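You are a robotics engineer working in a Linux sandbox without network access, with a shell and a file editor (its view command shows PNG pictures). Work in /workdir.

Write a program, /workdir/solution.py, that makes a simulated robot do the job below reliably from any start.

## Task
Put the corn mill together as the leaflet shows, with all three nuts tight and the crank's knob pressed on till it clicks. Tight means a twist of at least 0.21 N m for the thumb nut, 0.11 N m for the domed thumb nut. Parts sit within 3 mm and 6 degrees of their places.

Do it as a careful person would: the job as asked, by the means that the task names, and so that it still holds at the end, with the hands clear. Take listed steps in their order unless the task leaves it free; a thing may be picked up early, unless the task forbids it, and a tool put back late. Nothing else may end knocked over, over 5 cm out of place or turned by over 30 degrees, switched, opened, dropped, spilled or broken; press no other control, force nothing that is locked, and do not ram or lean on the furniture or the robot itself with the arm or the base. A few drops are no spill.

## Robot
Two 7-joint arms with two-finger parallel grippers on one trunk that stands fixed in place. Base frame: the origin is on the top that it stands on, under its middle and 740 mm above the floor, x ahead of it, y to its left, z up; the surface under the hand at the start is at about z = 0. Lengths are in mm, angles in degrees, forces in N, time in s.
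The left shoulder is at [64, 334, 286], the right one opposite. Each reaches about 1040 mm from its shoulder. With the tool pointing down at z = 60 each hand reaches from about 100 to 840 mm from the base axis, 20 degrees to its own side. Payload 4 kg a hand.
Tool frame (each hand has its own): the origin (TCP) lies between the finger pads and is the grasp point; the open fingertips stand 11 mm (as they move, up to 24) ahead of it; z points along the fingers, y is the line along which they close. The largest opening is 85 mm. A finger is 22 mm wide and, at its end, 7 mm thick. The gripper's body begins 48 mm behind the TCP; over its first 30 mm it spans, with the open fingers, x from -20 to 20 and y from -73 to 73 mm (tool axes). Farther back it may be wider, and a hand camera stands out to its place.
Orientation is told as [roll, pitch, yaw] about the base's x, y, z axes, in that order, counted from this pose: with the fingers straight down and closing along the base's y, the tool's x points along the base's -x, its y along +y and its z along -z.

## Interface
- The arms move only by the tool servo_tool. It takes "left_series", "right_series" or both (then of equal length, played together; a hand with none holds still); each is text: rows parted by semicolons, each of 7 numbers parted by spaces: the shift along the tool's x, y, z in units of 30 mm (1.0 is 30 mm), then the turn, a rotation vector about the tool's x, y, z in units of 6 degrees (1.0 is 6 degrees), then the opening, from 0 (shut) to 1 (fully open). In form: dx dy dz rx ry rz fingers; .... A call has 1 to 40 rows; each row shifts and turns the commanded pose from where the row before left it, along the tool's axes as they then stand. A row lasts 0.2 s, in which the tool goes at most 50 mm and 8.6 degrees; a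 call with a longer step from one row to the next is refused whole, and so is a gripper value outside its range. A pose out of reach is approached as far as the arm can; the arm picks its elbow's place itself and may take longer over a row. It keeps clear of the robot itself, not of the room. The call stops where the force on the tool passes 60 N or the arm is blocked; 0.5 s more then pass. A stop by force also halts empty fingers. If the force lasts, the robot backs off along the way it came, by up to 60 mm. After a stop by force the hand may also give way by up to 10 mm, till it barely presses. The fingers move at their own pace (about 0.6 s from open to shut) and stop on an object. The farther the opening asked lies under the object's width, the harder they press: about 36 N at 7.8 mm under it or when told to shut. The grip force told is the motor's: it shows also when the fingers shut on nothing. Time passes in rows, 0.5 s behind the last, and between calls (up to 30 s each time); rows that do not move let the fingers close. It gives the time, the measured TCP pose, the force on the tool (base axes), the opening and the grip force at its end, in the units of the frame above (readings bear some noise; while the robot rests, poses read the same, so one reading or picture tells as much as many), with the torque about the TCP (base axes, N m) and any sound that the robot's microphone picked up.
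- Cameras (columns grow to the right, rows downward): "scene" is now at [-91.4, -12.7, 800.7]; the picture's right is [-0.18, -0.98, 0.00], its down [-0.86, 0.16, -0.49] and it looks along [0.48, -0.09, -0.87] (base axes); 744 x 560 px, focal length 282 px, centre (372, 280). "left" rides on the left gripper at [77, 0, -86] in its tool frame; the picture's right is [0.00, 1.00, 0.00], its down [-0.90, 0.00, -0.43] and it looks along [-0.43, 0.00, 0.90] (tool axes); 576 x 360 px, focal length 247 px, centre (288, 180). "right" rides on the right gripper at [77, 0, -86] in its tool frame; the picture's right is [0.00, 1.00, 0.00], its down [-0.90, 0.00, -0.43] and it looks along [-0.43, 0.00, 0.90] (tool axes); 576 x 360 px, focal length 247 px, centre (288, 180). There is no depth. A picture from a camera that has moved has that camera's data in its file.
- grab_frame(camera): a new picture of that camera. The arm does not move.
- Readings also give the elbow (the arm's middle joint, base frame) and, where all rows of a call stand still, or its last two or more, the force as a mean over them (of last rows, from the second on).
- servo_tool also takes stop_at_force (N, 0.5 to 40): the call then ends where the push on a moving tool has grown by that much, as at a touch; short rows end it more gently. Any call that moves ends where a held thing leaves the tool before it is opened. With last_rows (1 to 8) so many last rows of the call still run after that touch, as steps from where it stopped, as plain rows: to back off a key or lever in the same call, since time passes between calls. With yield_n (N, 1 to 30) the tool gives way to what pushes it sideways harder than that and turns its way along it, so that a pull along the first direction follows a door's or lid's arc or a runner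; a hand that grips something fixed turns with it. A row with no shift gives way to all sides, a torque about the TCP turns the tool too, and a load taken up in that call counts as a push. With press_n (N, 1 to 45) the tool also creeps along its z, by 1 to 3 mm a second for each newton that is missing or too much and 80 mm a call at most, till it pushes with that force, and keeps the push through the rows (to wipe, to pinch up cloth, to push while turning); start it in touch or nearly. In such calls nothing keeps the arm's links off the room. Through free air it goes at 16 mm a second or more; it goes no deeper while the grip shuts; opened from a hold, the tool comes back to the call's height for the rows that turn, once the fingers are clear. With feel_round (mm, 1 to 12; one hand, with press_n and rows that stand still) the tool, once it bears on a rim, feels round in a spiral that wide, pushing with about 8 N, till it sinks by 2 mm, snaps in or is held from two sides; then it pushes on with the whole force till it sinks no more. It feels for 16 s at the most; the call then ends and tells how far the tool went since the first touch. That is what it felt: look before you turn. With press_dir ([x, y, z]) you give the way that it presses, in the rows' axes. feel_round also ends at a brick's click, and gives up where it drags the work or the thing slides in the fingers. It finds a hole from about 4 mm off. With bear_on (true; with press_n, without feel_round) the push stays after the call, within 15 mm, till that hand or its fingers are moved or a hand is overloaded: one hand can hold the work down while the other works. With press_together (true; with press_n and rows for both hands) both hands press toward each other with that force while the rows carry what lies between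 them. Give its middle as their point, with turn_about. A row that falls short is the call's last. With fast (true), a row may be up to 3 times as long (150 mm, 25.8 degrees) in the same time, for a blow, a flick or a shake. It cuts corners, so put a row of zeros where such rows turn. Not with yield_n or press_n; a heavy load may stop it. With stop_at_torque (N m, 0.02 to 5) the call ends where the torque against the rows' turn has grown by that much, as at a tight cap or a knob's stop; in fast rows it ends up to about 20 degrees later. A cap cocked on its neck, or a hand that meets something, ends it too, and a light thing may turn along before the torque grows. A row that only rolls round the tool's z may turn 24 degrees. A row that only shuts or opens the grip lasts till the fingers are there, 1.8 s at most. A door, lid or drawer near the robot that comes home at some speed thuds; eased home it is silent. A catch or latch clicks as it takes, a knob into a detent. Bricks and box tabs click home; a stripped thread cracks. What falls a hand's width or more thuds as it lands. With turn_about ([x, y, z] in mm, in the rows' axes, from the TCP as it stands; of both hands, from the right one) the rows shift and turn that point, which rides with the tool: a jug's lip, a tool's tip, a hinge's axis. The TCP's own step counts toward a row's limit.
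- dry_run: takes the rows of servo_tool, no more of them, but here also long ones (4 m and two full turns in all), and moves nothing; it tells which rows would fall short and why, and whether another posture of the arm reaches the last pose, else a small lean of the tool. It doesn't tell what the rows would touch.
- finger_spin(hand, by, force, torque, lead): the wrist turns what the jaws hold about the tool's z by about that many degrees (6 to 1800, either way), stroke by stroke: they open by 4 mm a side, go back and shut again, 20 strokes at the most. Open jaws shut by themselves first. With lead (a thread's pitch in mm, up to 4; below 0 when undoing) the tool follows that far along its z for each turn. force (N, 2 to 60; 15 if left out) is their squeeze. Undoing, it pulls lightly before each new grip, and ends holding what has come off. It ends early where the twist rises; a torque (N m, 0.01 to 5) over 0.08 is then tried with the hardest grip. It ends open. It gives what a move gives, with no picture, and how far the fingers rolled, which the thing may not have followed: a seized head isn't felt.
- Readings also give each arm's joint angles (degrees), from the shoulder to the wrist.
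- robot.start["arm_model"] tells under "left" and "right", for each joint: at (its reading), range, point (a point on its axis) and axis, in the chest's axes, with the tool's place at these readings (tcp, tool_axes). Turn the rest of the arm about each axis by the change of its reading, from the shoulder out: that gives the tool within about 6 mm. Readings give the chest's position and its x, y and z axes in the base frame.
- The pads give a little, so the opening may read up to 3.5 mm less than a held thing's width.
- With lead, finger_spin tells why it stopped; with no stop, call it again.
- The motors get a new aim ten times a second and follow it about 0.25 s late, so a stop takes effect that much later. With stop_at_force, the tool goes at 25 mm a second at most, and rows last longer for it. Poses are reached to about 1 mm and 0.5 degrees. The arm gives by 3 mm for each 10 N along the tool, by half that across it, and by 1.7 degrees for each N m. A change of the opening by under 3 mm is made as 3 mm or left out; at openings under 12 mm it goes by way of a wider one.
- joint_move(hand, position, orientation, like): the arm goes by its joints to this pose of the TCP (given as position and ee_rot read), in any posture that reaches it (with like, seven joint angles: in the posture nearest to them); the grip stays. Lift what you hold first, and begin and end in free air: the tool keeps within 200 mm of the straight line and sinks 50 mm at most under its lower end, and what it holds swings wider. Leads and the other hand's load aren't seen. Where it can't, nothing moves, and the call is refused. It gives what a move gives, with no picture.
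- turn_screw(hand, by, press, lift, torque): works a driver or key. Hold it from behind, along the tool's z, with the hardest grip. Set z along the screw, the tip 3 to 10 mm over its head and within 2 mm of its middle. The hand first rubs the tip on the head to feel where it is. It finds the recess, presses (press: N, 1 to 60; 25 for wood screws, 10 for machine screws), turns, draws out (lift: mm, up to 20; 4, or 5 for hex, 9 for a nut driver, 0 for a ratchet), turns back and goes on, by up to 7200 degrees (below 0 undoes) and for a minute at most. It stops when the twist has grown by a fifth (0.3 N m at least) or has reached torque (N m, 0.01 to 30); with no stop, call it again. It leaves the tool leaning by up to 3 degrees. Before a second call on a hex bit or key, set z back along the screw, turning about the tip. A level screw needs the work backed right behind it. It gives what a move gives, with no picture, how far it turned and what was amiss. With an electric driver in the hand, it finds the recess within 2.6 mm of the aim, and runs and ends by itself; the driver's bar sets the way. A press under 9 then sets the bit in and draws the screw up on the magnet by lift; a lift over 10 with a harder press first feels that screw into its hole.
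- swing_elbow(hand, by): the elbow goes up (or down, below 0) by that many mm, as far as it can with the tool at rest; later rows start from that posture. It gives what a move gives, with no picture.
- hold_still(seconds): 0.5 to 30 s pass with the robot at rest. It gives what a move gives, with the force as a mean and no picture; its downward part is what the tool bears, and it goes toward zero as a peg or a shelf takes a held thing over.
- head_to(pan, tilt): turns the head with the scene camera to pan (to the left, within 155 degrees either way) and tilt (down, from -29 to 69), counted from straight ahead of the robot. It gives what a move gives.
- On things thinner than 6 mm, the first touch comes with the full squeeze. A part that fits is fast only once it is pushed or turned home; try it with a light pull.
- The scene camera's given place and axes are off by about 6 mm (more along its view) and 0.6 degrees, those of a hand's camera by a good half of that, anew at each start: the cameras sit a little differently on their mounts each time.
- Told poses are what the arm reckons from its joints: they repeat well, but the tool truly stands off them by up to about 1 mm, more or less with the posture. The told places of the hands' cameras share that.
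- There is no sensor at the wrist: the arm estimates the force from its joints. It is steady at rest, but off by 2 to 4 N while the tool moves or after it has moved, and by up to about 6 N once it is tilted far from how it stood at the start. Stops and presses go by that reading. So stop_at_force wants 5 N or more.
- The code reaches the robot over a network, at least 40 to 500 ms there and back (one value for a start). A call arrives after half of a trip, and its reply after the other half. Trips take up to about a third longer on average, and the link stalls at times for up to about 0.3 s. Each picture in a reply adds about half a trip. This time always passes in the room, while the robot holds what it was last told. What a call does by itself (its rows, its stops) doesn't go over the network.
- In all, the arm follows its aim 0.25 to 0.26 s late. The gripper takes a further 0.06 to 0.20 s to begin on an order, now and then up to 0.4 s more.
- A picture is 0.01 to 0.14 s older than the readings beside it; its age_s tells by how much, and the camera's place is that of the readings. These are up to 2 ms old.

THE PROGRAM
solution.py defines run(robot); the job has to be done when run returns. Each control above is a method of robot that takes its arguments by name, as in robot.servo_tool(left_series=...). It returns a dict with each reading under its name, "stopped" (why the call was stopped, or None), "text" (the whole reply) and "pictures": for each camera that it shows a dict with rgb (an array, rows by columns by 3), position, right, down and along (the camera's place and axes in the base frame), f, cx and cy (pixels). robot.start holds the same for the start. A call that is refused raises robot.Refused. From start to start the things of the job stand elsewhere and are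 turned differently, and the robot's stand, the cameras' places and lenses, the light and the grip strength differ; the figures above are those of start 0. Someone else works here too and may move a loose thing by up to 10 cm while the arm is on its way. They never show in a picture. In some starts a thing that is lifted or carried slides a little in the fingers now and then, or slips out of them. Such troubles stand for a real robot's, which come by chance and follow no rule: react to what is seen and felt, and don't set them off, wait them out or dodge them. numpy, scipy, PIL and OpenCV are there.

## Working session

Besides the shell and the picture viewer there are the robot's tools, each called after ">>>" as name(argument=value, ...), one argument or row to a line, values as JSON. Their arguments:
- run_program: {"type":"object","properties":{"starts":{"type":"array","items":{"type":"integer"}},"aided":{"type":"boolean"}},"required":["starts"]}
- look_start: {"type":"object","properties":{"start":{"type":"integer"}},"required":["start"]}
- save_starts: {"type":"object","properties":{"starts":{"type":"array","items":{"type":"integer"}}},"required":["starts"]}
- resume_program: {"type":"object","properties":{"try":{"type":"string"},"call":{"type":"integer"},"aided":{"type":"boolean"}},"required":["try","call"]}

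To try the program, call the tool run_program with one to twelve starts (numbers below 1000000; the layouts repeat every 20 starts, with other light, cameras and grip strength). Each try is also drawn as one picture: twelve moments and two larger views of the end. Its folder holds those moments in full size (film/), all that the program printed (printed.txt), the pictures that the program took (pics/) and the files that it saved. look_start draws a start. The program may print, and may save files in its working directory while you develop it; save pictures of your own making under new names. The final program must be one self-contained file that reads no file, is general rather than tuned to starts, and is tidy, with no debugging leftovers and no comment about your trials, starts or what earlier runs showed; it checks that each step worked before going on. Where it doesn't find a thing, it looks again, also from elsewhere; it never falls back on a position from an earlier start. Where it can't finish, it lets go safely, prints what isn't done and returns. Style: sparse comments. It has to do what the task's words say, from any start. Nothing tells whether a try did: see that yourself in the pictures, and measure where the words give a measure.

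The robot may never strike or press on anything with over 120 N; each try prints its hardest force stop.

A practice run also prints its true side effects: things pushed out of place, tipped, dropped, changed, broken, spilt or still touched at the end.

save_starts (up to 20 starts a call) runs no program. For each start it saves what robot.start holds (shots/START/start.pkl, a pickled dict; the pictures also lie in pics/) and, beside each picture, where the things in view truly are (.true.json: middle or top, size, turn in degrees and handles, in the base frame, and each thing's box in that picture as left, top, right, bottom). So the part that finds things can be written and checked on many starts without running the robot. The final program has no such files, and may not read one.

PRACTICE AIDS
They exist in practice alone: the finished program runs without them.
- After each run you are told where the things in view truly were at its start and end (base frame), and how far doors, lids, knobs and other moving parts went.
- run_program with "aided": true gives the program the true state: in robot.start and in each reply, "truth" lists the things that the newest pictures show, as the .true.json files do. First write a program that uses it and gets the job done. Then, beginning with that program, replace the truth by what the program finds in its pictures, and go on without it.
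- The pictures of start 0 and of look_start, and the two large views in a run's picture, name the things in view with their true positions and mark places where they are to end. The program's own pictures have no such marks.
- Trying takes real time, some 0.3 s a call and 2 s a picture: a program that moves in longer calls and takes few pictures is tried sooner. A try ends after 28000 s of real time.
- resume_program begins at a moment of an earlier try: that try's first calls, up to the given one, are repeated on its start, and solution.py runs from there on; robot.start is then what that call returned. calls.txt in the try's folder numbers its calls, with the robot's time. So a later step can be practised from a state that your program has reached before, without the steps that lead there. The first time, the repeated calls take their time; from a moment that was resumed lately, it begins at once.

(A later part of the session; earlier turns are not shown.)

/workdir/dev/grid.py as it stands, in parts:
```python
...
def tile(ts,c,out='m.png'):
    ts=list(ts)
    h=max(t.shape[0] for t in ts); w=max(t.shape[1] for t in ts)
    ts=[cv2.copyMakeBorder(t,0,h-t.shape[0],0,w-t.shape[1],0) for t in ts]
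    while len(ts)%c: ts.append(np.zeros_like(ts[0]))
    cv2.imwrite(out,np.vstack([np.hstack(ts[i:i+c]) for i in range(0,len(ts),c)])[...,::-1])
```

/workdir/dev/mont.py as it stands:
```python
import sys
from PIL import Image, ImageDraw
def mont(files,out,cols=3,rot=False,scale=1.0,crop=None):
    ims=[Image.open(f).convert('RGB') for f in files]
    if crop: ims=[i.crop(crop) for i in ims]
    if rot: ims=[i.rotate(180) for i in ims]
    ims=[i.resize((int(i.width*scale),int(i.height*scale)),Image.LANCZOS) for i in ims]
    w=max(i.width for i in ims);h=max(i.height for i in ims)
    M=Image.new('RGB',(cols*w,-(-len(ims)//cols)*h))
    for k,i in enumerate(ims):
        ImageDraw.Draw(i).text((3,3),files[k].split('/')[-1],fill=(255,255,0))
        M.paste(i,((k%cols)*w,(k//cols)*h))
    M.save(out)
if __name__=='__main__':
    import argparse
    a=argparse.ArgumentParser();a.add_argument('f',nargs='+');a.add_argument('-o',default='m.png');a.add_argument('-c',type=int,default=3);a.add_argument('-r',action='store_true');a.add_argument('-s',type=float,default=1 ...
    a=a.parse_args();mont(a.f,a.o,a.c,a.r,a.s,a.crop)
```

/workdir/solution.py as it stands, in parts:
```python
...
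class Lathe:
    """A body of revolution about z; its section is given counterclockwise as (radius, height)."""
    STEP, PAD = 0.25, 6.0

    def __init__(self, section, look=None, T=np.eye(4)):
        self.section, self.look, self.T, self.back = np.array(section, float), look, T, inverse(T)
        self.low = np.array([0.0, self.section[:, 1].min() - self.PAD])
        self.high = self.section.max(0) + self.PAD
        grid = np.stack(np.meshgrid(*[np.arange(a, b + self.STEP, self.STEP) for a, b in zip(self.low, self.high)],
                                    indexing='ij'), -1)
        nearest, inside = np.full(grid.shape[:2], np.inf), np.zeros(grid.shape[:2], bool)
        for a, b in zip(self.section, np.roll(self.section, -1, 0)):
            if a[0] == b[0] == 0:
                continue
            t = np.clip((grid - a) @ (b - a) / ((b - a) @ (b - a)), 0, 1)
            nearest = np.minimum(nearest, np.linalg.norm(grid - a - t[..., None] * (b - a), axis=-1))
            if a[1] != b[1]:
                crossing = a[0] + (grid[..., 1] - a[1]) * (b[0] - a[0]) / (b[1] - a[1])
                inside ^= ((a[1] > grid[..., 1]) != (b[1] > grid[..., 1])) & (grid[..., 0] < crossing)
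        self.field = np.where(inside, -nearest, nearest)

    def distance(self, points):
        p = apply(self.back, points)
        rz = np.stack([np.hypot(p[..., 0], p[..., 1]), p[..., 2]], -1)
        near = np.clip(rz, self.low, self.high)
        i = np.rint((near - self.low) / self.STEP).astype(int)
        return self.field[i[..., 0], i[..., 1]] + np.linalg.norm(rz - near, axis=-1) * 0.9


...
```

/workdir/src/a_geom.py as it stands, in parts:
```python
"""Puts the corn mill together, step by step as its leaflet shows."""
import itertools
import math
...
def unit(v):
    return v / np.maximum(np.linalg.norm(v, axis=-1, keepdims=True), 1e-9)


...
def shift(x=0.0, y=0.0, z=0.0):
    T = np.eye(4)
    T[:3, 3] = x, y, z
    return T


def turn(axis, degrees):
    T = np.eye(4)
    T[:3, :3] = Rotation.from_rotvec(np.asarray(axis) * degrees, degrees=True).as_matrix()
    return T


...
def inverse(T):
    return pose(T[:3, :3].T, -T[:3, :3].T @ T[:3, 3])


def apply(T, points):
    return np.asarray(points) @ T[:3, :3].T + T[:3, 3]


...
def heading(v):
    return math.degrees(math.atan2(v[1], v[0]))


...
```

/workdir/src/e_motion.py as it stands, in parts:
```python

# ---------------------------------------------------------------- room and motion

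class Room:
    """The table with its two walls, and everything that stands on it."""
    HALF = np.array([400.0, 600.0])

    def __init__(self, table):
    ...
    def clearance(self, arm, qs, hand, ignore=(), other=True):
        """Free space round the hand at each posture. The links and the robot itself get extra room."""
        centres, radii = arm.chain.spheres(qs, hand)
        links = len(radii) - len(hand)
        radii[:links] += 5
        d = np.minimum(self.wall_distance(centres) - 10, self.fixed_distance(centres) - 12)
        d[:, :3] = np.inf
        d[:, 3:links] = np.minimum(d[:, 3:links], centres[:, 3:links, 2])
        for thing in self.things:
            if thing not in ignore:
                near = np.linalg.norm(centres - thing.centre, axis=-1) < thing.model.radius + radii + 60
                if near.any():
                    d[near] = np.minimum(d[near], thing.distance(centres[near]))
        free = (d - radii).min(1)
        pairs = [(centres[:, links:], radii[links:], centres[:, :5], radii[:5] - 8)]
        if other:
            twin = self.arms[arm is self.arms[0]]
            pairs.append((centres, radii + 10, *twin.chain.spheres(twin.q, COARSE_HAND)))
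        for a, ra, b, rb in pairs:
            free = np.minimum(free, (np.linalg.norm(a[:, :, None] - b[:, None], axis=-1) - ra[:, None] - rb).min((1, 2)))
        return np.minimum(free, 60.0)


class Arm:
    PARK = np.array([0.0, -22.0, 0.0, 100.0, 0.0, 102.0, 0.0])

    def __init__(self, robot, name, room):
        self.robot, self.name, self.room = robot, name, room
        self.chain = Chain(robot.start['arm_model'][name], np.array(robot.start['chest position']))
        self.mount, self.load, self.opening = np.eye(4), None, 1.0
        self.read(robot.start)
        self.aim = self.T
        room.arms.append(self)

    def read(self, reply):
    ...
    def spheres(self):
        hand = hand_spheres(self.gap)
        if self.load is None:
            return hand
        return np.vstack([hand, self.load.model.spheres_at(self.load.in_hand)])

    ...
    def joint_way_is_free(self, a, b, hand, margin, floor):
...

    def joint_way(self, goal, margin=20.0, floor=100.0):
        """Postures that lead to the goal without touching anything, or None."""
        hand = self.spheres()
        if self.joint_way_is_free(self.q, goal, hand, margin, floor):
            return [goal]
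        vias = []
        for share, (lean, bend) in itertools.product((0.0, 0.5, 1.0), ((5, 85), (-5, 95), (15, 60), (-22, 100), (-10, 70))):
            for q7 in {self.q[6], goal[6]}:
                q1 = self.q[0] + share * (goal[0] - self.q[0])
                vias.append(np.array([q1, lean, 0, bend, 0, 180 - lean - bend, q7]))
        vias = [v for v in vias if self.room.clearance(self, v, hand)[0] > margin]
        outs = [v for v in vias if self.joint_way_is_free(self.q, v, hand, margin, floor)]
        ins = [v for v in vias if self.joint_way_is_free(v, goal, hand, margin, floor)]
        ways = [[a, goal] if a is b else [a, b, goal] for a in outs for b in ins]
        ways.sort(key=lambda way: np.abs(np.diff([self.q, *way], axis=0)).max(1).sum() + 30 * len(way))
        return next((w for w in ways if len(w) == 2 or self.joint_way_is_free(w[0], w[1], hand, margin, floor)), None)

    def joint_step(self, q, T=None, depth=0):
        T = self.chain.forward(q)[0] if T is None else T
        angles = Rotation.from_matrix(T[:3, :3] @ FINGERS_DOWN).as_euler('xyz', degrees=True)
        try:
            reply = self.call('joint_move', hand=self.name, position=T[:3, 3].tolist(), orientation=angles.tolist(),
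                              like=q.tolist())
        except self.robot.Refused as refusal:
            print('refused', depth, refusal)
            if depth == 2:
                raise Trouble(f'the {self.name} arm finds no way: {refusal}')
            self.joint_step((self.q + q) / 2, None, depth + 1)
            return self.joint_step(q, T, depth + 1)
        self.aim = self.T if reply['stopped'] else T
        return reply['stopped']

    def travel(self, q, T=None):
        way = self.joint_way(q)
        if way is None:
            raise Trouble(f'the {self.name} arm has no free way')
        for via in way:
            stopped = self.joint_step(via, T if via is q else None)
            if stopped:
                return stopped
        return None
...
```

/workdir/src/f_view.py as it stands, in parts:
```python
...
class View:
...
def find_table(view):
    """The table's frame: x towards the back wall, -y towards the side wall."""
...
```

View /workdir/start0/pics/000_scene.png

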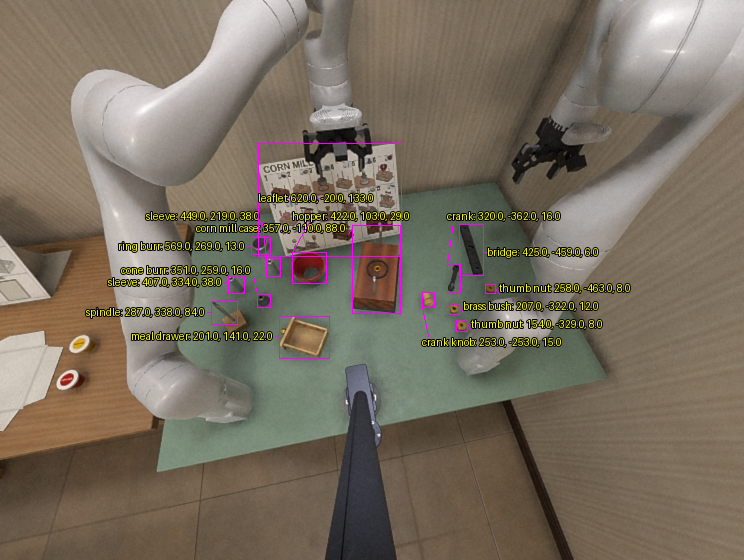

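```bash
cd /workdir && P=runs/007_start6/pics; python3 dev/mont.py $P/027_left.png $P/033_left.png $P/039_left.png $P/047_right.png $P/053_right.png $P/061_left.png $P/069_right.png $P/077_left.png $P/091_left.png $P/097_left.png $P/103_left.png $P/109_left.png -c 3 -r -o m0.png;  python3 dev/mont.py $P/116_right.png $P/122_right.png $P/128_right.png $P/134_right.png $P/140_right.png $P/145_right.png $P/151_right.png $P/158_left.png $P/164_left.png $P/176_right.png $P/187_right.png $P/198_right.png $P/205_left.png $P/211_left.png $P/216_left.png -c 3 -r -o m1.png; cat dev/side.py dev/crops.py dev/grid.py
```

```text
import sys; sys.path.insert(0,'dev')
from grid import *
ts=[]
for run in sys.argv[1].split(','):
  log=pickle.load(open(f'runs/{run}/log.pkl','rb'))['log']
  for e in log:
    if e['tag'] in sys.argv[2].split(','):
        pic=e['pic']
        if pic['along'][2]<-.8: continue
        t=min([t for t in e['truth'] if t['name']==e['tag']],key=lambda t:np.linalg.norm(np.array(t['centre'])-e['T'][:3,3]))
        c=np.array(t['centre']); c[2]=0
        d=c-pic['position']; d[2]=0; d/=np.linalg.norm(d); U=np.cross(d,[0,0,1.])
        w=int(max(t['size'][:2])*.5+12); h=int(t['foot_top_z'][1])
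        ur=(-w,w); vr=(-h-12,12)
        if e['tag']=='spindle':
            ur=(-30,30); vr=(-170,-115) if pic['position'][2]>150 else (-60,5)
        k=470/max(2*ur[1],vr[1]-vr[0])
        im=grid(rectify(pic,c,U,np.array([0,0,-1.]),ur,vr,k),ur,vr,k,5,.8)
        cv2.putText(im,e['tag'],(40,30),0,0.5,(255,255,0)); ts.append(im)
tile(ts,4)
import pickle,sys,numpy as np,cv2
log=pickle.load(open(sys.argv[1],'rb'))
names=sys.argv[2].split(',')
def proj(pic,P):
    d=np.array(P)-pic['position']
    return np.array([pic['cx']+pic['f']*(d@pic['right'])/(d@pic['along']),pic['cy']+pic['f']*(d@pic['down'])/(d@pic['along'])]),d@pic['along']
tiles=[]
for e in log:
    if e['tag'] not in names: continue
    pic=e['pic']
    ts=[t for t in e['truth'] if t['name']==e['tag']]
    if not ts: continue
    t=min(ts,key=lambda t:np.linalg.norm(np.array(t['centre'])-e['p']))
    (cx,cy),dd=proj(pic,t['centre']); h=np.linalg.norm(t['size'])*0.45*pic['f']/dd+8
    S=460; k=S/(2*h)
    M=np.array([[-k,0,S/2+k*cx],[0,-k,S/2+k*cy]])
    im=cv2.warpAffine(pic['rgb'],M,(S,S),flags=cv2.INTER_CUBIC)
    cv2.putText(im,'%s x%.1f'%(e['tag'],k),(3,15),0,0.5,(255,255,0))
    tiles.append(im)
while len(tiles)%4: tiles.append(np.zeros_like(tiles[0]))
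cv2.imwrite('m.png',np.vstack([np.hstack(tiles[i:i+4]) for i in range(0,len(tiles),4)])[...,::-1])
import pickle,sys,numpy as np,cv2
def rectify(pic,O,U,V,ur,vr,k):
    u,v=np.meshgrid(np.arange(ur[0],ur[1],1/k),np.arange(vr[0],vr[1],1/k))
    P=O+u[...,None]*U+v[...,None]*V-pic['position']
    z=P@pic['along']
    mx=(pic['cx']-0.5+pic['f']*(P@pic['right'])/z).astype('f4'); my=(pic['cy']-0.5+pic['f']*(P@pic['down'])/z).astype('f4')
    return cv2.remap(pic['rgb'],mx,my,cv2.INTER_CUBIC)
def grid(im,ur,vr,k,step=10,gamma=0.6):
    im=(255*(im/255.)**gamma).astype('u1'); ov=im.copy()
    for u in range(-(-ur[0]//step)*step,ur[1],step):
        x=int(round((u-ur[0])*k)); cv2.line(ov,(x,0),(x,im.shape[0]),(255,0,0) if u%(5*step)==0 else (0,255,255))
    for v in range(-(-vr[0]//step)*step,vr[1],step):
        y=int(round((v-vr[0])*k)); cv2.line(ov,(0,y),(im.shape[1],y),(255,0,0) if v%(5*step)==0 else (0,255,255))
    im=cv2.addWeighted(im,.7,ov,.3,0)
    for u in range(-(-ur[0]//step)*step,ur[1],step):
        if u%(2*step)==0: cv2.putText(im,str(u),(int((u-ur[0])*k)-10,12),0,0.38,(0,0,255))
    for v in range(-(-vr[0]//step)*step,vr[1],step):
        if v%(2*step)==0: cv2.putText(im,str(v),(0,int((v-vr[0])*k)+4),0,0.38,(0,0,255))
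    return im
def tile(ts,c,out='m.png'):
    ts=list(ts)
    h=max(t.shape[0] for t in ts); w=max(t.shape[1] for t in ts)
    ts=[cv2.copyMakeBorder(t,0,h-t.shape[0],0,w-t.shape[1],0) for t in ts]
    while len(ts)%c: ts.append(np.zeros_like(ts[0]))
    cv2.imwrite(out,np.vstack([np.hstack(ts[i:i+c]) for i in range(0,len(ts),c)])[...,::-1])
```

View /workdir/m0.png

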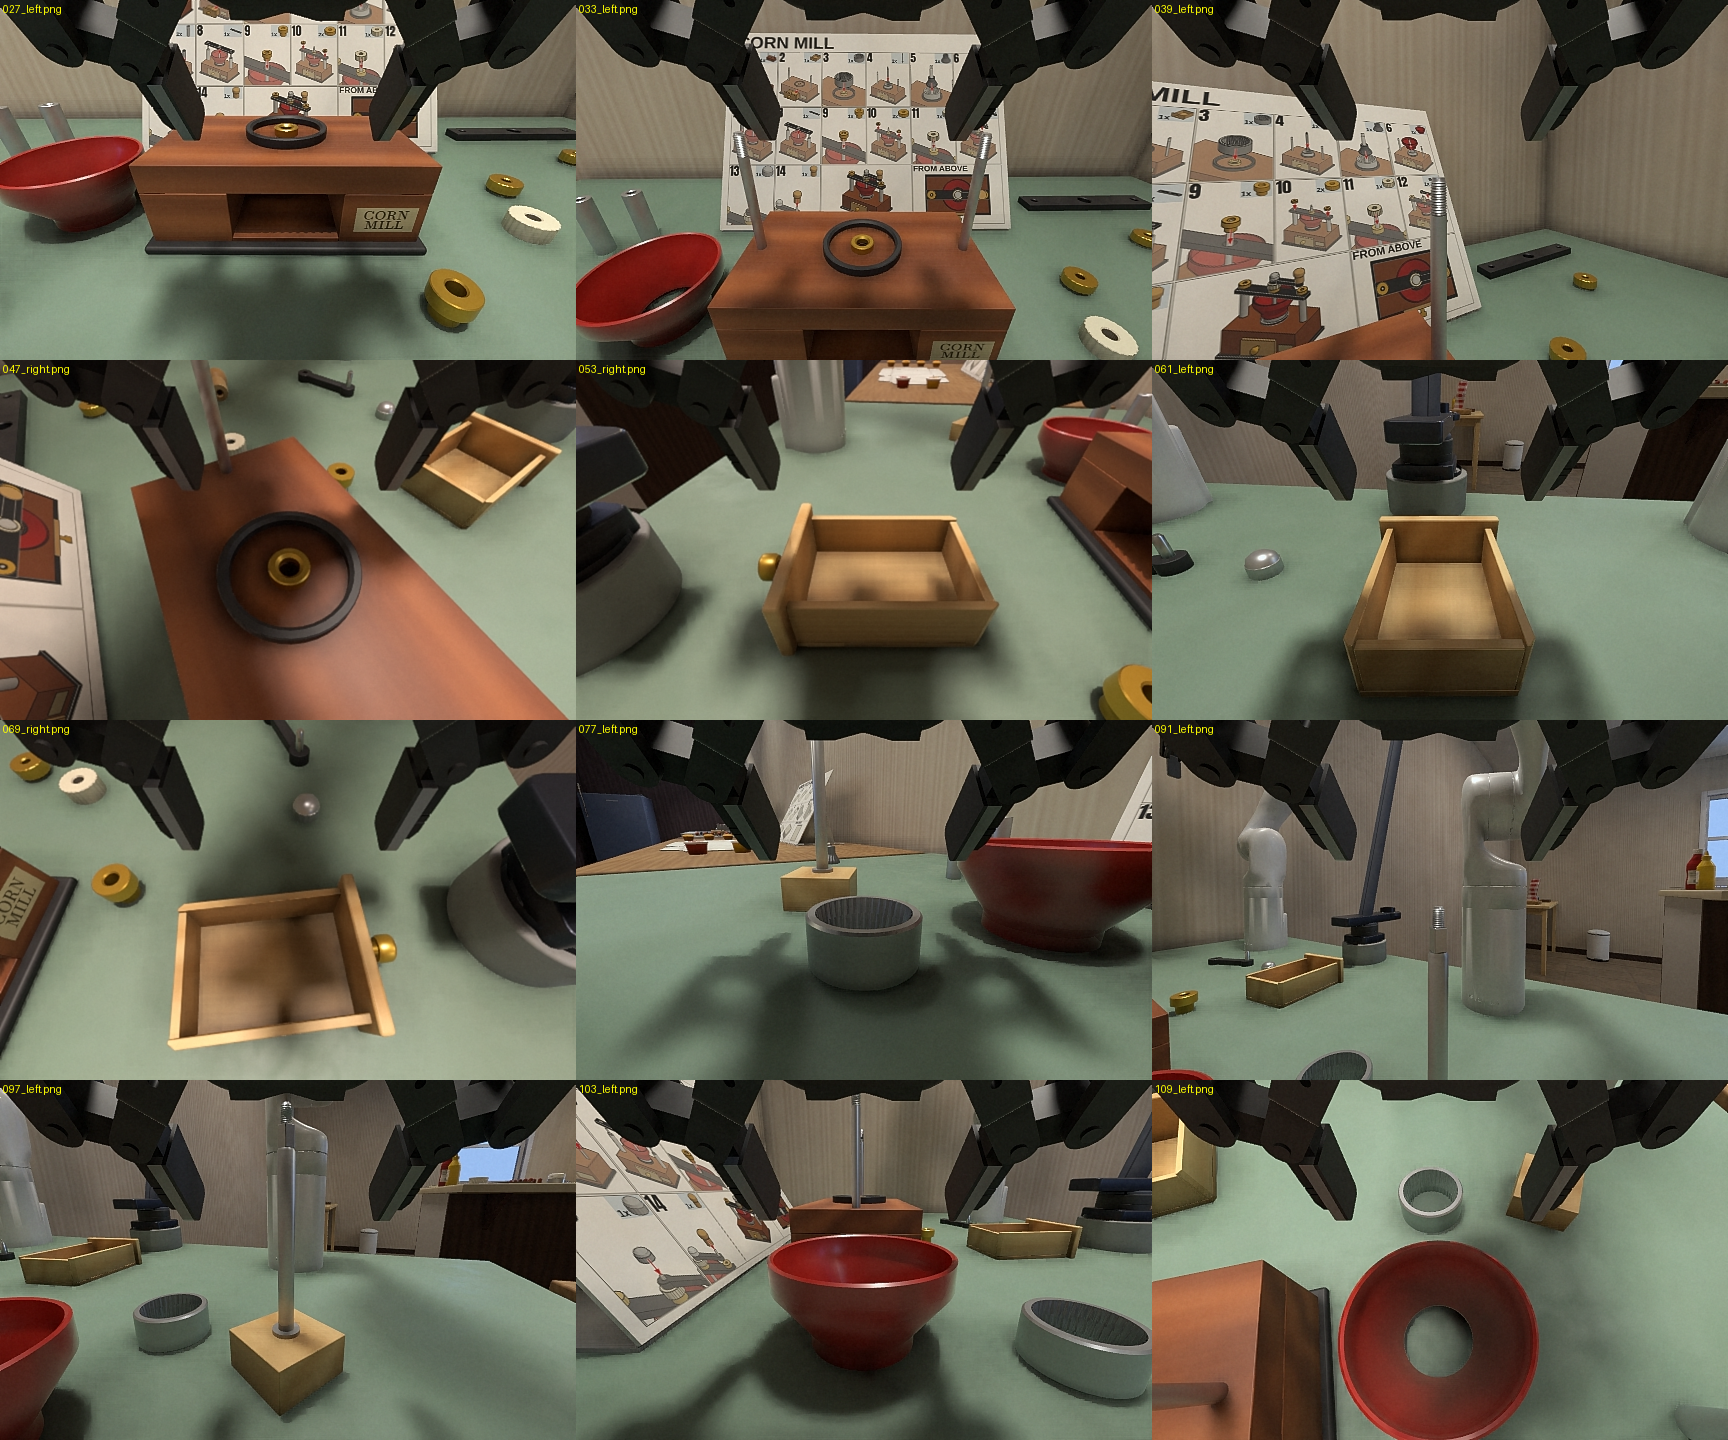

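View /workdir/m1.png

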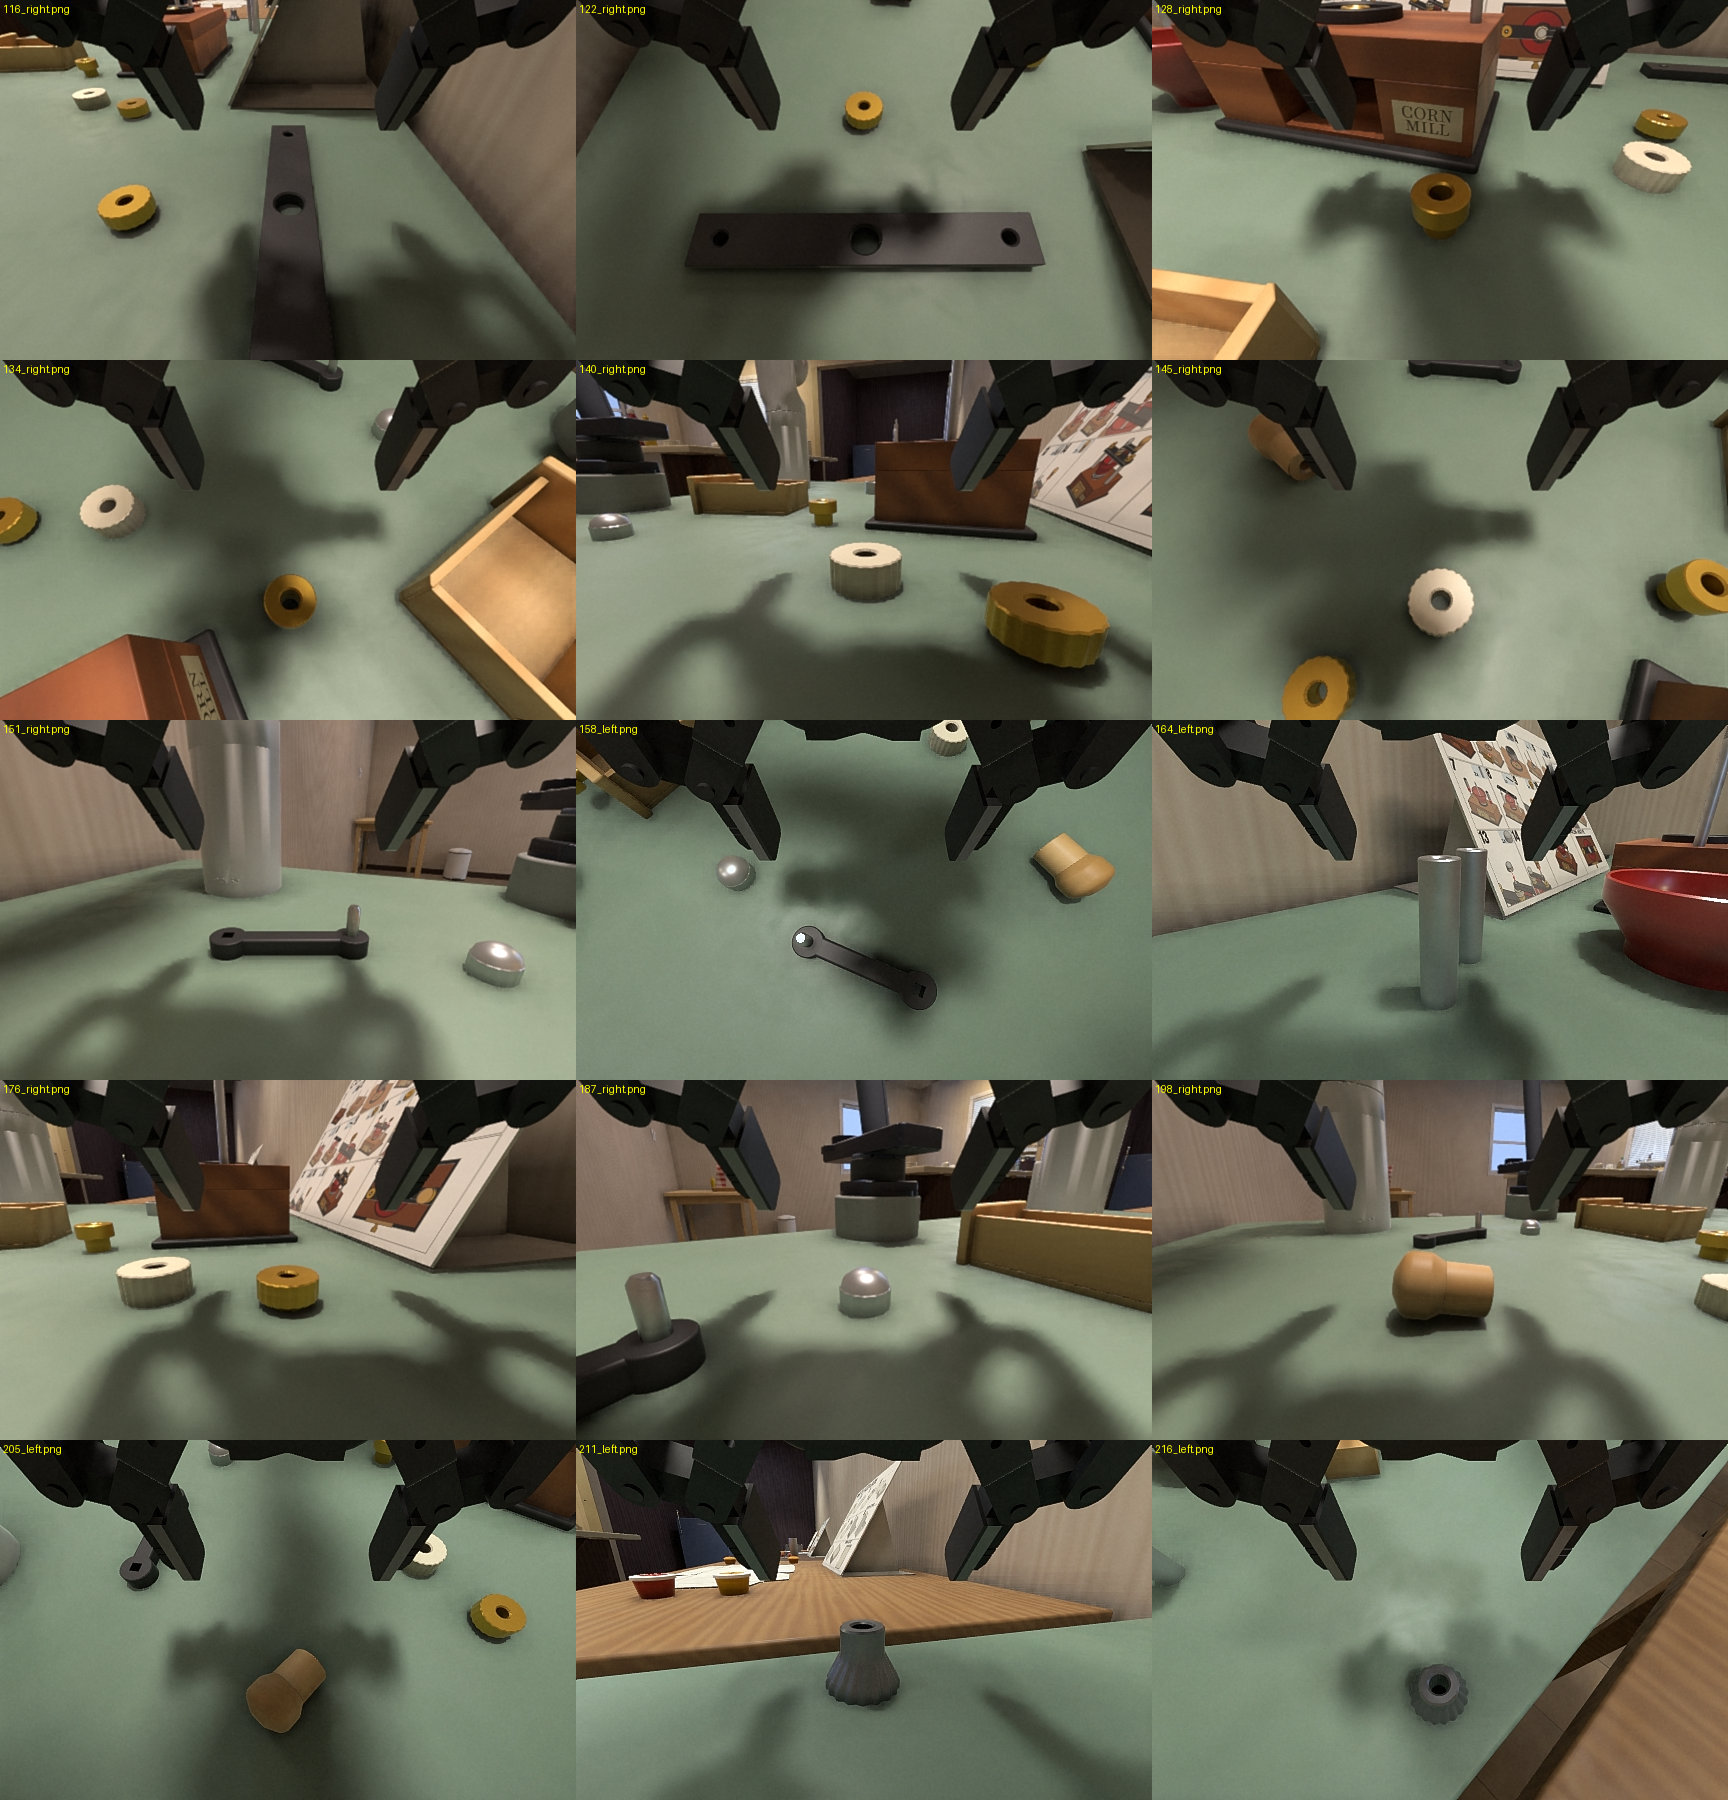

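```bash
cd /workdir && cat > dev/lib.py <<'E'
import glob,pickle,json,sys,time
import numpy as np
np.set_printoptions(precision=2,suppress=True,linewidth=170)
for f in sorted(glob.glob('/workdir/src/*.py')):
    exec(compile(open(f).read(),f,'exec'))
def shot(s):
    st=pickle.load(open(f'/workdir/shots/{s}/start.pkl','rb'))
    tr={}
    for c in ('scene','left','right'):
        j=json.load(open(f'/workdir/shots/{s}/pics/000_{c}.true.json'))
        for t in (j['things'] if isinstance(j,dict) else j): tr[(t['name'],tuple(t['centre']))]=t
    return st,list(tr.values())
E
python3 - <<'E'
exec(open('dev/lib.py').read())
for s in range(20):
    st,tr=shot(s)
    if s==0: print(st['arm_model']['left']['range'])
    tb=find_table(View(st['pictures']['scene']))
    lf=[t for t in tr if t['name']=='leaflet'][0]
    print(s,np.array(st['pictures']['scene']['position']).round(),'tab',tb[:2,3].round(),round(heading(tb[:,0])),'leaf',apply(inverse(tb),lf['centre'])[:2].round(),round(lf['yaw']-heading(tb[:,0])),len(tr),np.round(st['left_joint angles']).astype(int),np.round(st['right_joint angles']).astype(int),round(st['left_position'][2]),round(st['right_position'][2]))
E
```

```text
[[-175.0, 175.0], [-126.0, 126.0], [-175.0, 175.0], [2.0, 145.0], [-175.0, 175.0], [-117.0, 117.0], [-175.0, 175.0]]
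0 [-91. -13. 801.] tab [313. -84.] 0 leaf [308.  63.] -87 15 [ 44  34   3  47  -2 100 138] [  -2   12   35   91   -7   79 -143] 379 328
1 [-93.  -4. 802.] tab [280. -91.] 0 leaf [299.   8.] -90 16 [ 48  36   9  44  -5 101 139] [  -2   28   43   75  -19   84 -137] 379 310Traceback (most recent call last):
  File "<stdin>", line 6, in <module>
IndexError: list index out of range
```

```bash
cd /workdir && python3 - <<'E'
exec(open('dev/lib.py').read())
for s in range(20):
    st,tr=shot(s)
    tb=find_table(View(st['pictures']['scene']))
    lf=[t for t in tr if t['name']=='leaflet']
    print(s,np.array(st['pictures']['scene']['position']).round(),'tab',tb[:2,3].round(),round(heading(tb[:,0])),'leaf',[(apply(inverse(tb),l['centre'])[:2].round(),round(l['yaw']-heading(tb[:,0]))) for l in lf],len(tr),np.round(st['left_joint angles']).astype(int),np.round(st['right_joint angles']).astype(int),round(st['left_position'][2]),round(st['right_position'][2]))
E
```

```text
0 [-91. -13. 801.] tab [313. -84.] 0 leaf [(array([308.,  63.]), -87)] 15 [ 44  34   3  47  -2 100 138] [  -2   12   35   91   -7   79 -143] 379 328
1 [-93.  -4. 802.] tab [280. -91.] 0 leaf [(array([299.,   8.]), -90)] 16 [ 48  36   9  44  -5 101 139] [  -2   28   43   75  -19   84 -137] 379 310
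2 [-92.  19. 806.] tab [285. 112.] 0 leaf [] 16 [ 16  22 -23  79   9  80 141] [-23  24 -51  85  19  80 152] 315 308
3 [-94.  10. 802.] tab [335.  25.] 0 leaf [] 16 [  6  23 -34  84  13  77 139] [-39  34 -84  82  34  93 139] 296 349
4 [-96.   1. 799.] tab [282.  15.] 0 leaf [] 16 [  6  18 -30  81   9  83 144] [-39  32 -76  88  31  84 142] 339 306
5 [-93.   1. 802.] tab [327. -26.] 0 leaf [(array([307.,  14.]), -91)] 16 [ 35  27  -4  58   2  95 142] [  38   23   75   87  -23   87 -143] 379 342
6 [-93.  11. 803.] tab [330.  73.] 0 leaf [(array([304.,  -9.]), -90)] 16 [ 12  36 -30  65  18  83 140] [-54  21 -87 100  21  79 143] 284 317
7 [-101.   -3.  795.] tab [ 286. -144.] 45 leaf [(array([278.,  18.]), -90)] 16 [ 38  28  -1  58   1  94 141] [  49   24   90  104  -25   77 -133] 368 285
8 [-90.   1. 804.] tab [338.  67.] 0 leaf [] 16 [-30  22 -68  97  21  76 138] [ 16   8 -23  86   3  86 141] 292 373
9 [-90.   2. 805.] tab [348.  55.] 0 leaf [(array([283.,   4.]), -91)] 16 [ 20  22 -19  70   7  89 142] [-127  -48  -76   95  -46   97 -129] 360 286
10 [-90.  -5. 805.] tab [335. -77.] -1 leaf [(array([296.,   5.]), -87)] 16 [ 39  46   4  38  -3  97 143] [ -17   19   25   89   -8   74 -137] 308 286
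11 [-97. -16. 800.] tab [325. -89.] 0 leaf [] 16 [ 50  37  10  48  -6  96 138] [  12   22   47   86  -16   79 -144] 342 302
12 [-96. -10. 800.] tab [ 284. -134.] 0 leaf [] 16 [ 45  34   3  45  -2 100 138] [  17   11   50   90   -8   83 -147] 379 349
13 [-90.  -6. 805.] tab [ 337. -134.] 0 leaf [] 16 [ 34  30 -12  53   6  97 136] [ -18   28   27   76  -13   80 -135] 378 291
14 [-81.  -7. 816.] tab [347. -26.] 0 leaf [] 16 [ 24  39 -18  54  11  89 141] [  -9   25   32   82  -13   77 -139] 299 282
15 [-98.  -5. 797.] tab [329. -24.] 0 leaf [] 16 [ 38  32  -7  50   4  98 136] [116 -41  77 101  40  90 137] 377 302
16 [-102.   -8.  794.] tab [313.  66.] 0 leaf [] 16 [ -6  19 -41  90  13  76 143] [-10  18 -44  89  12  78 144] 301 317
17 [-93. -19. 804.] tab [ 350. -141.] 1 leaf [(array([279.,   2.]), -91)] 14 [ 35  30 -11  53   6  97 136] [  24   16   57   94  -14   78 -145] 378 312
18 [-92.  -8. 803.] tab [326. -27.] -1 leaf [] 16 [ 36  50 -16  33  12  98 135] [  24   19   59   82  -17   88 -146] 296 358
19 [-91.  14. 805.] tab [285. 102.] 0 leaf [] 16 [-18  25 -48  80  19  83 150] [-22  17 -58  84  15  86 144] 321 362
```

```bash
cd /workdir && cat > src/b_solid.py <<'E'


# ---------------------------------------------------------------- solids
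# An edge is a set of rows (point, tangent).

def segment(a, b, step):
    n = max(1, round(np.linalg.norm(b - a) / step))
    return np.hstack([a + np.outer((np.arange(n) + 0.5) / n, b - a), np.tile(unit(b - a), (n, 1))])


def circle(radius, z, step):
    a = np.linspace(0, 2 * np.pi, max(6, round(2 * np.pi * radius / step)), endpoint=False)
    return np.stack([radius * np.cos(a), radius * np.sin(a), z + 0 * a, -np.sin(a), np.cos(a), 0 * a], 1)


def moved(T, edges):
    return np.hstack([apply(T, edges[:, :3]), edges[:, 3:] @ T[:3, :3].T])


class Box:
    def __init__(self, xs, ys, zs, look=None, T=np.eye(4)):
        spans = np.array([xs, ys, zs], float)
        self.T, self.half = T @ shift(*spans.mean(1)), np.abs(spans[:, 1] - spans[:, 0]) / 2
        self.back, self.look = inverse(self.T), look

    def distance(self, points):
        d = np.abs(apply(self.back, points)) - self.half
        return np.linalg.norm(np.maximum(d, 0), axis=-1) + np.minimum(d.max(-1), 0)

    def edges(self, eye, step):
        corners = np.array(list(itertools.product((-1, 1), repeat=3)))
        return moved(self.T, np.vstack([segment(a * self.half, b * self.half, step)
                                        for a, b in itertools.combinations(corners, 2) if np.sum(a != b) == 1]))

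    def skin(self, step):
        ticks = [np.linspace(-h, h, max(3, math.ceil(2 * h / step) + 1)) for h in self.half]
        points = np.stack(np.meshgrid(*ticks), -1).reshape(-1, 3)
        return apply(self.T, points[np.any(np.abs(points) == self.half, 1)])


class Lathe:
    """A body of revolution about z; its section is given counterclockwise as (radius, height)."""
    STEP, PAD = 0.25, 12.0

    def __init__(self, section, look=None, T=np.eye(4)):
        self.section, self.look, self.T, self.back = np.array(section, float), look, T, inverse(T)
        self.sides = list(zip(self.section, np.roll(self.section, -1, 0)))
        self.low = np.array([0.0, self.section[:, 1].min() - self.PAD])
        self.high = self.section.max(0) + self.PAD

    @functools.cached_property
    def field(self):
        ticks = [np.arange(a, b + self.STEP, self.STEP) for a, b in zip(self.low, self.high)]
        grid = np.stack(np.meshgrid(*ticks, indexing='ij'), -1)
        nearest, inside = np.full(grid.shape[:2], np.inf), np.zeros(grid.shape[:2], bool)
        for a, b in self.sides:
            if a[0] == b[0] == 0:
                continue
            t = np.clip((grid - a) @ (b - a) / ((b - a) @ (b - a)), 0, 1)
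            nearest = np.minimum(nearest, np.linalg.norm(grid - a - t[..., None] * (b - a), axis=-1))
            if a[1] != b[1]:
                crossing = a[0] + (grid[..., 1] - a[1]) * (b[0] - a[0]) / (b[1] - a[1])
                inside ^= ((a[1] > grid[..., 1]) != (b[1] > grid[..., 1])) & (grid[..., 0] < crossing)
        return np.where(inside, -nearest, nearest)

    def distance(self, points):
        p = apply(self.back, points)
        rz = np.stack([np.hypot(p[..., 0], p[..., 1]), p[..., 2]], -1)
        near = np.clip(rz, self.low, self.high)
        i = np.rint((near - self.low) / self.STEP).astype(int)
        return self.field[i[..., 0], i[..., 1]] + np.linalg.norm(rz - near, axis=-1) * 0.9

    def edges(self, eye, step):
        """Sharp rims, and the outline as seen from the eye."""
        eye = apply(self.back, eye)
        off, azimuth = math.hypot(*eye[:2]), math.atan2(eye[1], eye[0])
        normals = [unit(np.array([b[1] - a[1], a[0] - b[0]])) for a, b in self.sides]
        found = []
        for (a, b), n, before in zip(self.sides, normals, np.roll(normals, 1, 0)):
            if a[0] > 0:
                rim = circle(a[0], a[1], step)
                to_eye = np.stack([rim[:, :2] @ eye[:2] / a[0] - a[0], eye[2] - rim[:, 2]], 1)
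                found.append(rim[(n @ before < 0.65) | ((to_eye @ n > 0) != (to_eye @ before > 0))])
            level = n[0] * a[0] - n[1] * (eye[2] - a[1])
            if n[0] > 0 and abs(level) < n[0] * off:
                for angle in azimuth + np.array([-1, 1]) * math.acos(level / (n[0] * off)):
                    ends = [np.array([r * math.cos(angle), r * math.sin(angle), z]) for r, z in (a, b)]
                    found.append(segment(*ends, step))
        return moved(self.T, np.vstack(found))

    def skin(self, step):
        rings = [circle(r, z, step)[:, :3] for a, b in self.sides if a[0] + b[0] > 0
                 for r, z in np.linspace(a, b, math.ceil(np.linalg.norm(b - a) / step), endpoint=False) if r > 0]
        return apply(self.T, np.vstack(rings))


def tube(outer, inner, low, high, look=None, T=np.eye(4)):
    return Lathe([(inner, low), (outer, low), (outer, high), (inner, high)], look, T)


class Model:
    """A thing's shape. Holes are (x, y, z, radius) of rims on its top; period is its symmetry about z, 0 if round."""

    def __init__(self, name, *solids, holes=(), period=0):
        self.name, self.solids, self.holes, self.period = name, solids, holes, period

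    @functools.cached_property
    def hull(self):
        points = np.vstack([solid.skin(7.0) for solid in self.solids])
        points = points[self.distance(points) > -0.3]
        return points[np.unique(np.rint(points / 5), axis=0, return_index=True)[1]]

    @functools.cached_property
    def middle(self):
        return (self.hull.min(0) + self.hull.max(0)) / 2 * ([1, 1, 1] if self.period else Z)

    @functools.cached_property
    def radius(self):
        return np.linalg.norm(self.hull - self.middle, axis=1).max()

    def distance(self, points):
        return functools.reduce(np.minimum, [solid.distance(points) for solid in self.solids])

    def edges(self, eye, step):
        edges = np.vstack([solid.edges(eye, step) for solid in self.solids]
                          + [moved(shift(x, y), circle(r, z, step)) for x, y, z, r in self.holes])
        return edges[self.distance(edges[:, :3]) > -0.3]

    def hides(self, points, eye, slack=0.3):
        """Which of the points it hides from the eye."""
        rays, length = unit(eye - points), np.linalg.norm(eye - points, axis=1)
        along = np.sum((self.middle - points) * rays, 1)
        room = self.radius ** 2 - np.sum((self.middle - points) ** 2, 1) + along ** 2
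        half = np.sqrt(np.maximum(room, 0))
        t, end = np.maximum(along - half, 0.6), np.minimum(along + half, length)
        hidden, open_ = np.zeros(len(points), bool), np.flatnonzero(t < end)
        while len(open_):
            d = self.distance(points[open_] + rays[open_] * t[open_, None])
            hidden[open_] = d < -slack
            t[open_] += np.maximum(d + slack, 0.8 + 0.04 * t[open_])
            open_ = open_[~hidden[open_] & (t[open_] < end[open_])]
        return hidden


class Thing:
    def __init__(self, model, T=None):
        self.model, self.name, self.T = model, model.name, T

    @property
    def centre(self):
        return apply(self.T, self.model.middle)

    def distance(self, points):
        return self.model.distance(apply(inverse(self.T), points))

    def hides(self, points, eye, slack=0.3):
        back = inverse(self.T)
        return self.model.hides(apply(back, points), apply(back, eye), slack)
E
sed -i 's/^import itertools/import functools\nimport itertools/' src/a_geom.py
cat > src/c_models.py <<'E'


# ---------------------------------------------------------------- the parts, each upright on z = 0

POST_X = 88.0
CASE = Model(
    'case',
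    Box((-108, 108), (-68, 68), (0, 8), 'dark'), Box((-100, 100), (-60, 60), (54, 76), 'red wood'),
    Box((-100, -41), (-60, 60), (7, 55), 'red wood'), Box((41, 100), (-60, 60), (7, 55), 'red wood'),
    Box((-42, 42), (-60, 60), (7, 14), 'red wood'), Box((-42, 42), (50, 59), (7, 55), 'red wood'),
    tube(35, 29, 75, 82, 'dark'), tube(10, 5.5, 75, 82, 'brass'),
    *[tube(4, 0, 75, 176, 'steel', shift(x)) for x in (-POST_X, POST_X)], period=360)
DRAWER = Model(
    'drawer',
    Box((-46, 46), (-47, -39), (0, 44), 'wood'), Box((-39, 39), (-40, 64), (0.5, 4), 'wood'),
    Box((-40, -35), (-40, 65), (0, 36), 'wood'), Box((35, 40), (-40, 65), (0, 36), 'wood'),
    Box((-39, 39), (60, 65), (0, 36), 'wood'), tube(9, 0, 52, 65.5, 'brass', shift(z=22) @ turn(X, 90)), period=360)
RING_BURR = Model('ring burr', tube(28, 23.5, 0, 26, 'steel'))
HOLDER = Model('spindle holder', Box((-25, 25), (-25, 25), (0, 28), 'wood'), period=90)
SPINDLE = Model(
    'spindle',
    Lathe([(0, 0), (5, 0), (5, 20), (9, 20), (9, 23), (5, 23), (5, 130), (3, 130), (3, 152), (0, 152)], 'steel'),
    Box((-3.5, 3.5), (-3.5, 3.5), (129, 142), 'steel'))
CONE_BURR = Model('cone burr', Lathe([(5.3, 0), (19, 0), (19, 3), (10.5, 19), (10.5, 32), (5.3, 32)], 'steel'))
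HOPPER = Model('hopper', Lathe([(28.5, 0), (32, 0), (32, 14), (53, 44), (53, 57), (50, 57), (50, 45), (23.5, 12),
                                (23.5, 8), (28.5, 8)], 'red'))
SLEEVE = Model('sleeve', tube(10, 4.5, 0, 76, 'steel'))
BRIDGE = Model('bridge', Box((-105, 105), (-16, 16), (0, 12), 'dark'),
               holes=[(-POST_X, 0, 12, 5), (0, 0, 12, 10), (POST_X, 0, 12, 5)], period=180)
BUSH = Model('bush', Lathe([(5.5, 0), (9, 0), (9, 12), (13.5, 12), (13.5, 24), (5.5, 24)], 'brass'))
THUMB_NUT = Model('thumb nut', Lathe([(4.5, 0), (9, 0), (9, 3), (15, 3), (15, 15), (4.5, 15)], 'brass'))
SETTING_RING = Model('setting ring', tube(17, 5.5, 0, 16, 'cream'))
PIN_X = 82.0
CRANK = Model('crank', tube(11.5, 0, 0, 12, 'dark'), tube(10, 0, 0, 12, 'dark', shift(PIN_X)),
              Box((5, PIN_X - 5), (-6, 6), (0, 12), 'dark'), tube(4, 0, 11, 32, 'steel', shift(PIN_X)), period=360)
DOMED_NUT = Model('domed nut', Lathe([(0, 0), (12.5, 0), (12.5, 11), (11, 14), (8, 17), (4, 18.6), (0, 19)], 'steel'))
KNOB = Model('knob', Lathe([(4, 0), (12, 0), (12, 22), (16, 29), (16, 36), (13, 42), (8, 45), (0, 45), (0, 20), (4, 20)],
                           'wood'))
LEANING = shift(y=-96) @ turn(X, -27)
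LEAFLET = Model('leaflet', Box((-210, 210), (0, 150), (0, 297), 'paper', LEANING), period=360)

MAST = Model('mast', tube(50, 0, 0, 90), Box((-115, 68), (-28, 28), (85, 110)),
             tube(24, 0, 0, 690, T=shift(z=100) @ turn(Y, -14.2)), Box((-200, -60), (-65, 65), (745, 880)))
PEDESTAL = tube(50, 0, 0, 290)
COARSE_HAND = np.array([[0, 0, -10, 60], [0, 0, -70, 80], [20, 0, -140, 80]], float)
E
python3 - <<'E'
import re
s=open('/workdir/src/e_motion.py').read()
s=s.replace("""        return np.vstack([hand, self.load.model.spheres_at(self.load.in_hand)])""","""        return np.vstack([hand, load_spheres(self.load.model, self.in_hand)])""")
a=s.index("    def joint_way(self"); b=s.index("    def joint_step(")
s=s[:a]+'''    def joint_way(self, goal, margin=20.0, floor=100.0):
        """Postures that lead to the goal without touching anything, or None."""
        hand = self.spheres()

        def free(a, b):
            return self.joint_way_is_free(a, b, hand, margin, floor)
        if free(self.q, goal):
            return [goal]
        vias = [np.array([self.q[0] + share * (goal[0] - self.q[0]), lean, 0, bend, 0, 180 - lean - bend, q7])
                for share in (0.0, 0.5, 1.0) for lean, bend in self.HIGH for q7 in {self.q[6], goal[6]}]
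        vias = [v for v, room in zip(vias, self.room.clearance(self, np.array(vias), hand)) if room > margin]
        outs, ins = [v for v in vias if free(self.q, v)], [v for v in vias if free(v, goal)]
        ways = [[a, goal] if a is b else [a, b, goal] for a in outs for b in ins]
        ways.sort(key=lambda way: np.abs(np.diff([self.q, *way], axis=0)).max(1).sum() + 30 * len(way))
        return next((w for w in ways if len(w) == 2 or free(w[0], w[1])), None) or self.sampled_way(goal, free, margin)

    def sampled_way(self, goal, free, margin):
        """Grows a tree of free steps from either end till the two meet."""
        random, hand = np.random.default_rng(0), self.spheres()
        trees = [[[self.q]], [[goal]]]
        low, high = np.minimum(self.q, goal) - 50, np.maximum(self.q, goal) + 50
        for k in range(1500):
            target = np.clip(random.uniform(low, high), *(self.chain.limits + [8, -8]).T)
            branch = min(trees[k % 2], key=lambda way: np.abs(way[-1] - target).max())
            q = branch[-1] + (target - branch[-1]) * min(1, 35 / np.abs(target - branch[-1]).max())
            centres, radii = self.chain.spheres(q, hand)
            if (centres[0, :, 2] - radii).min() < 150 or self.room.clearance(self, q, hand)[0] < margin:
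                continue
            if not free(branch[-1], q):
                continue
            trees[k % 2].append(branch + [q])
            other = min(trees[1 - k % 2], key=lambda way: np.abs(way[-1] - q).max())
            if free(q, other[-1]):
                rest, way = (branch + [q] + other[::-1])[::1 - 2 * (k % 2)], [self.q]
                while len(rest) > 1:
                    rest = rest[next(i for i in range(len(rest) - 1, 0, -1) if i == 1 or free(rest[0], rest[i])):]
                    way.append(rest[0])
                return way[1:]
        return None

'''+s[b:]
s=s.replace("""    PARK = np.array([0.0, -22.0, 0.0, 100.0, 0.0, 102.0, 0.0])
""","""    PARK = np.array([0.0, -22.0, 0.0, 100.0, 0.0, 102.0, 0.0])
    HIGH = (5, 85), (-5, 95), (15, 60), (-22, 100), (-10, 70)
""")
s=s.replace("self.mount, self.load, self.opening = np.eye(4), None, 1.0","self.mount, self.load, self.in_hand, self.opening = np.eye(4), None, None, 1.0")
s=s.replace("        links = len(radii) - len(hand)\n","        links = len(radii) - len(hand)\n")
s=s.replace("""# ---------------------------------------------------------------- room and motion
""","""# ---------------------------------------------------------------- room and motion

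def load_spheres(model, in_hand):
    return np.c_[apply(in_hand, model.hull), np.full(len(model.hull), 1.5)]

""")
open('/workdir/src/e_motion.py','w').write(s)
E
cat > dev/t_park.py <<'E'
exec(open('dev/lib.py').read())
class R: pass
for s in range(20):
    st,tr=shot(s); r=R(); r.start=st
    room=Room(find_table(View(st['pictures']['scene'])))
    room.things=[Thing(Model('z',Box((170,400),(-300,300),(0,270)),period=360),room.table)]
    arms=[Arm(r,n,room) for n in ('left','right')]
    out=[]
    t0=time.time()
    for a in arms:
        goal=np.r_[a.PARK[:6],np.clip(a.q[6],-120,120)]
        c=room.clearance(a,a.q,a.spheres())
        w=a.joint_way(goal,floor=200); out.append((c.round(),w and len(w)))
        if w and len(w)>1: print(np.array(w).round())
        if w: a.q=w[-1]
    print(s,out,round(time.time()-t0,1))
E
python3 dev/t_park.py
```

```text
0 [(array([60.]), 1), (array([60.]), 1)] 0.1
1 [(array([60.]), 1), (array([53.]), 1)] 0.0
2 [(array([33.]), 1), (array([1.]), 1)] 0.0
3 [(array([52.]), 1), (array([5.]), 1)] 0.0
4 [(array([59.]), 1), (array([25.]), 1)] 0.0
5 [(array([60.]), 1), (array([60.]), 1)] 0.0
6 [(array([3.]), 1), (array([-9.]), 1)] 0.0
[[ 38.  15.   0.  60.   0. 105. 141.]
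 [  0. -22.   0. 100.   0. 102. 120.]]
7 [(array([60.]), 2), (array([60.]), 1)] 0.1
8 [(array([60.]), 1), (array([60.]), 1)] 0.0
[[   0.   -5.    0.   95.    0.   90. -120.]
 [   0.  -22.    0.  100.    0.  102. -120.]]
9 [(array([60.]), 1), (array([60.]), 2)] 0.1
10 [(array([27.]), 1), (array([18.]), 1)] 0.0
11 [(array([60.]), 1), (array([52.]), 1)] 0.0
12 [(array([60.]), 1), (array([60.]), 1)] 0.0
13 [(array([60.]), 1), (array([37.]), 1)] 0.0
14 [(array([18.]), 1), (array([-18.]), 1)] 0.0
[[ 58.   5.   0.  85.   0.  90. 120.]
 [  0. -22.   0. 100.   0. 102. 120.]]
15 [(array([60.]), 1), (array([-28.]), 2)] 0.2
16 [(array([46.]), 1), (array([60.]), 1)] 0.0
17 [(array([60.]), 1), (array([60.]), 1)] 0.0
18 [(array([15.]), 1), (array([60.]), 1)] 0.0
19 [(array([40.]), 1), (array([33.]), 1)] 0.0
```

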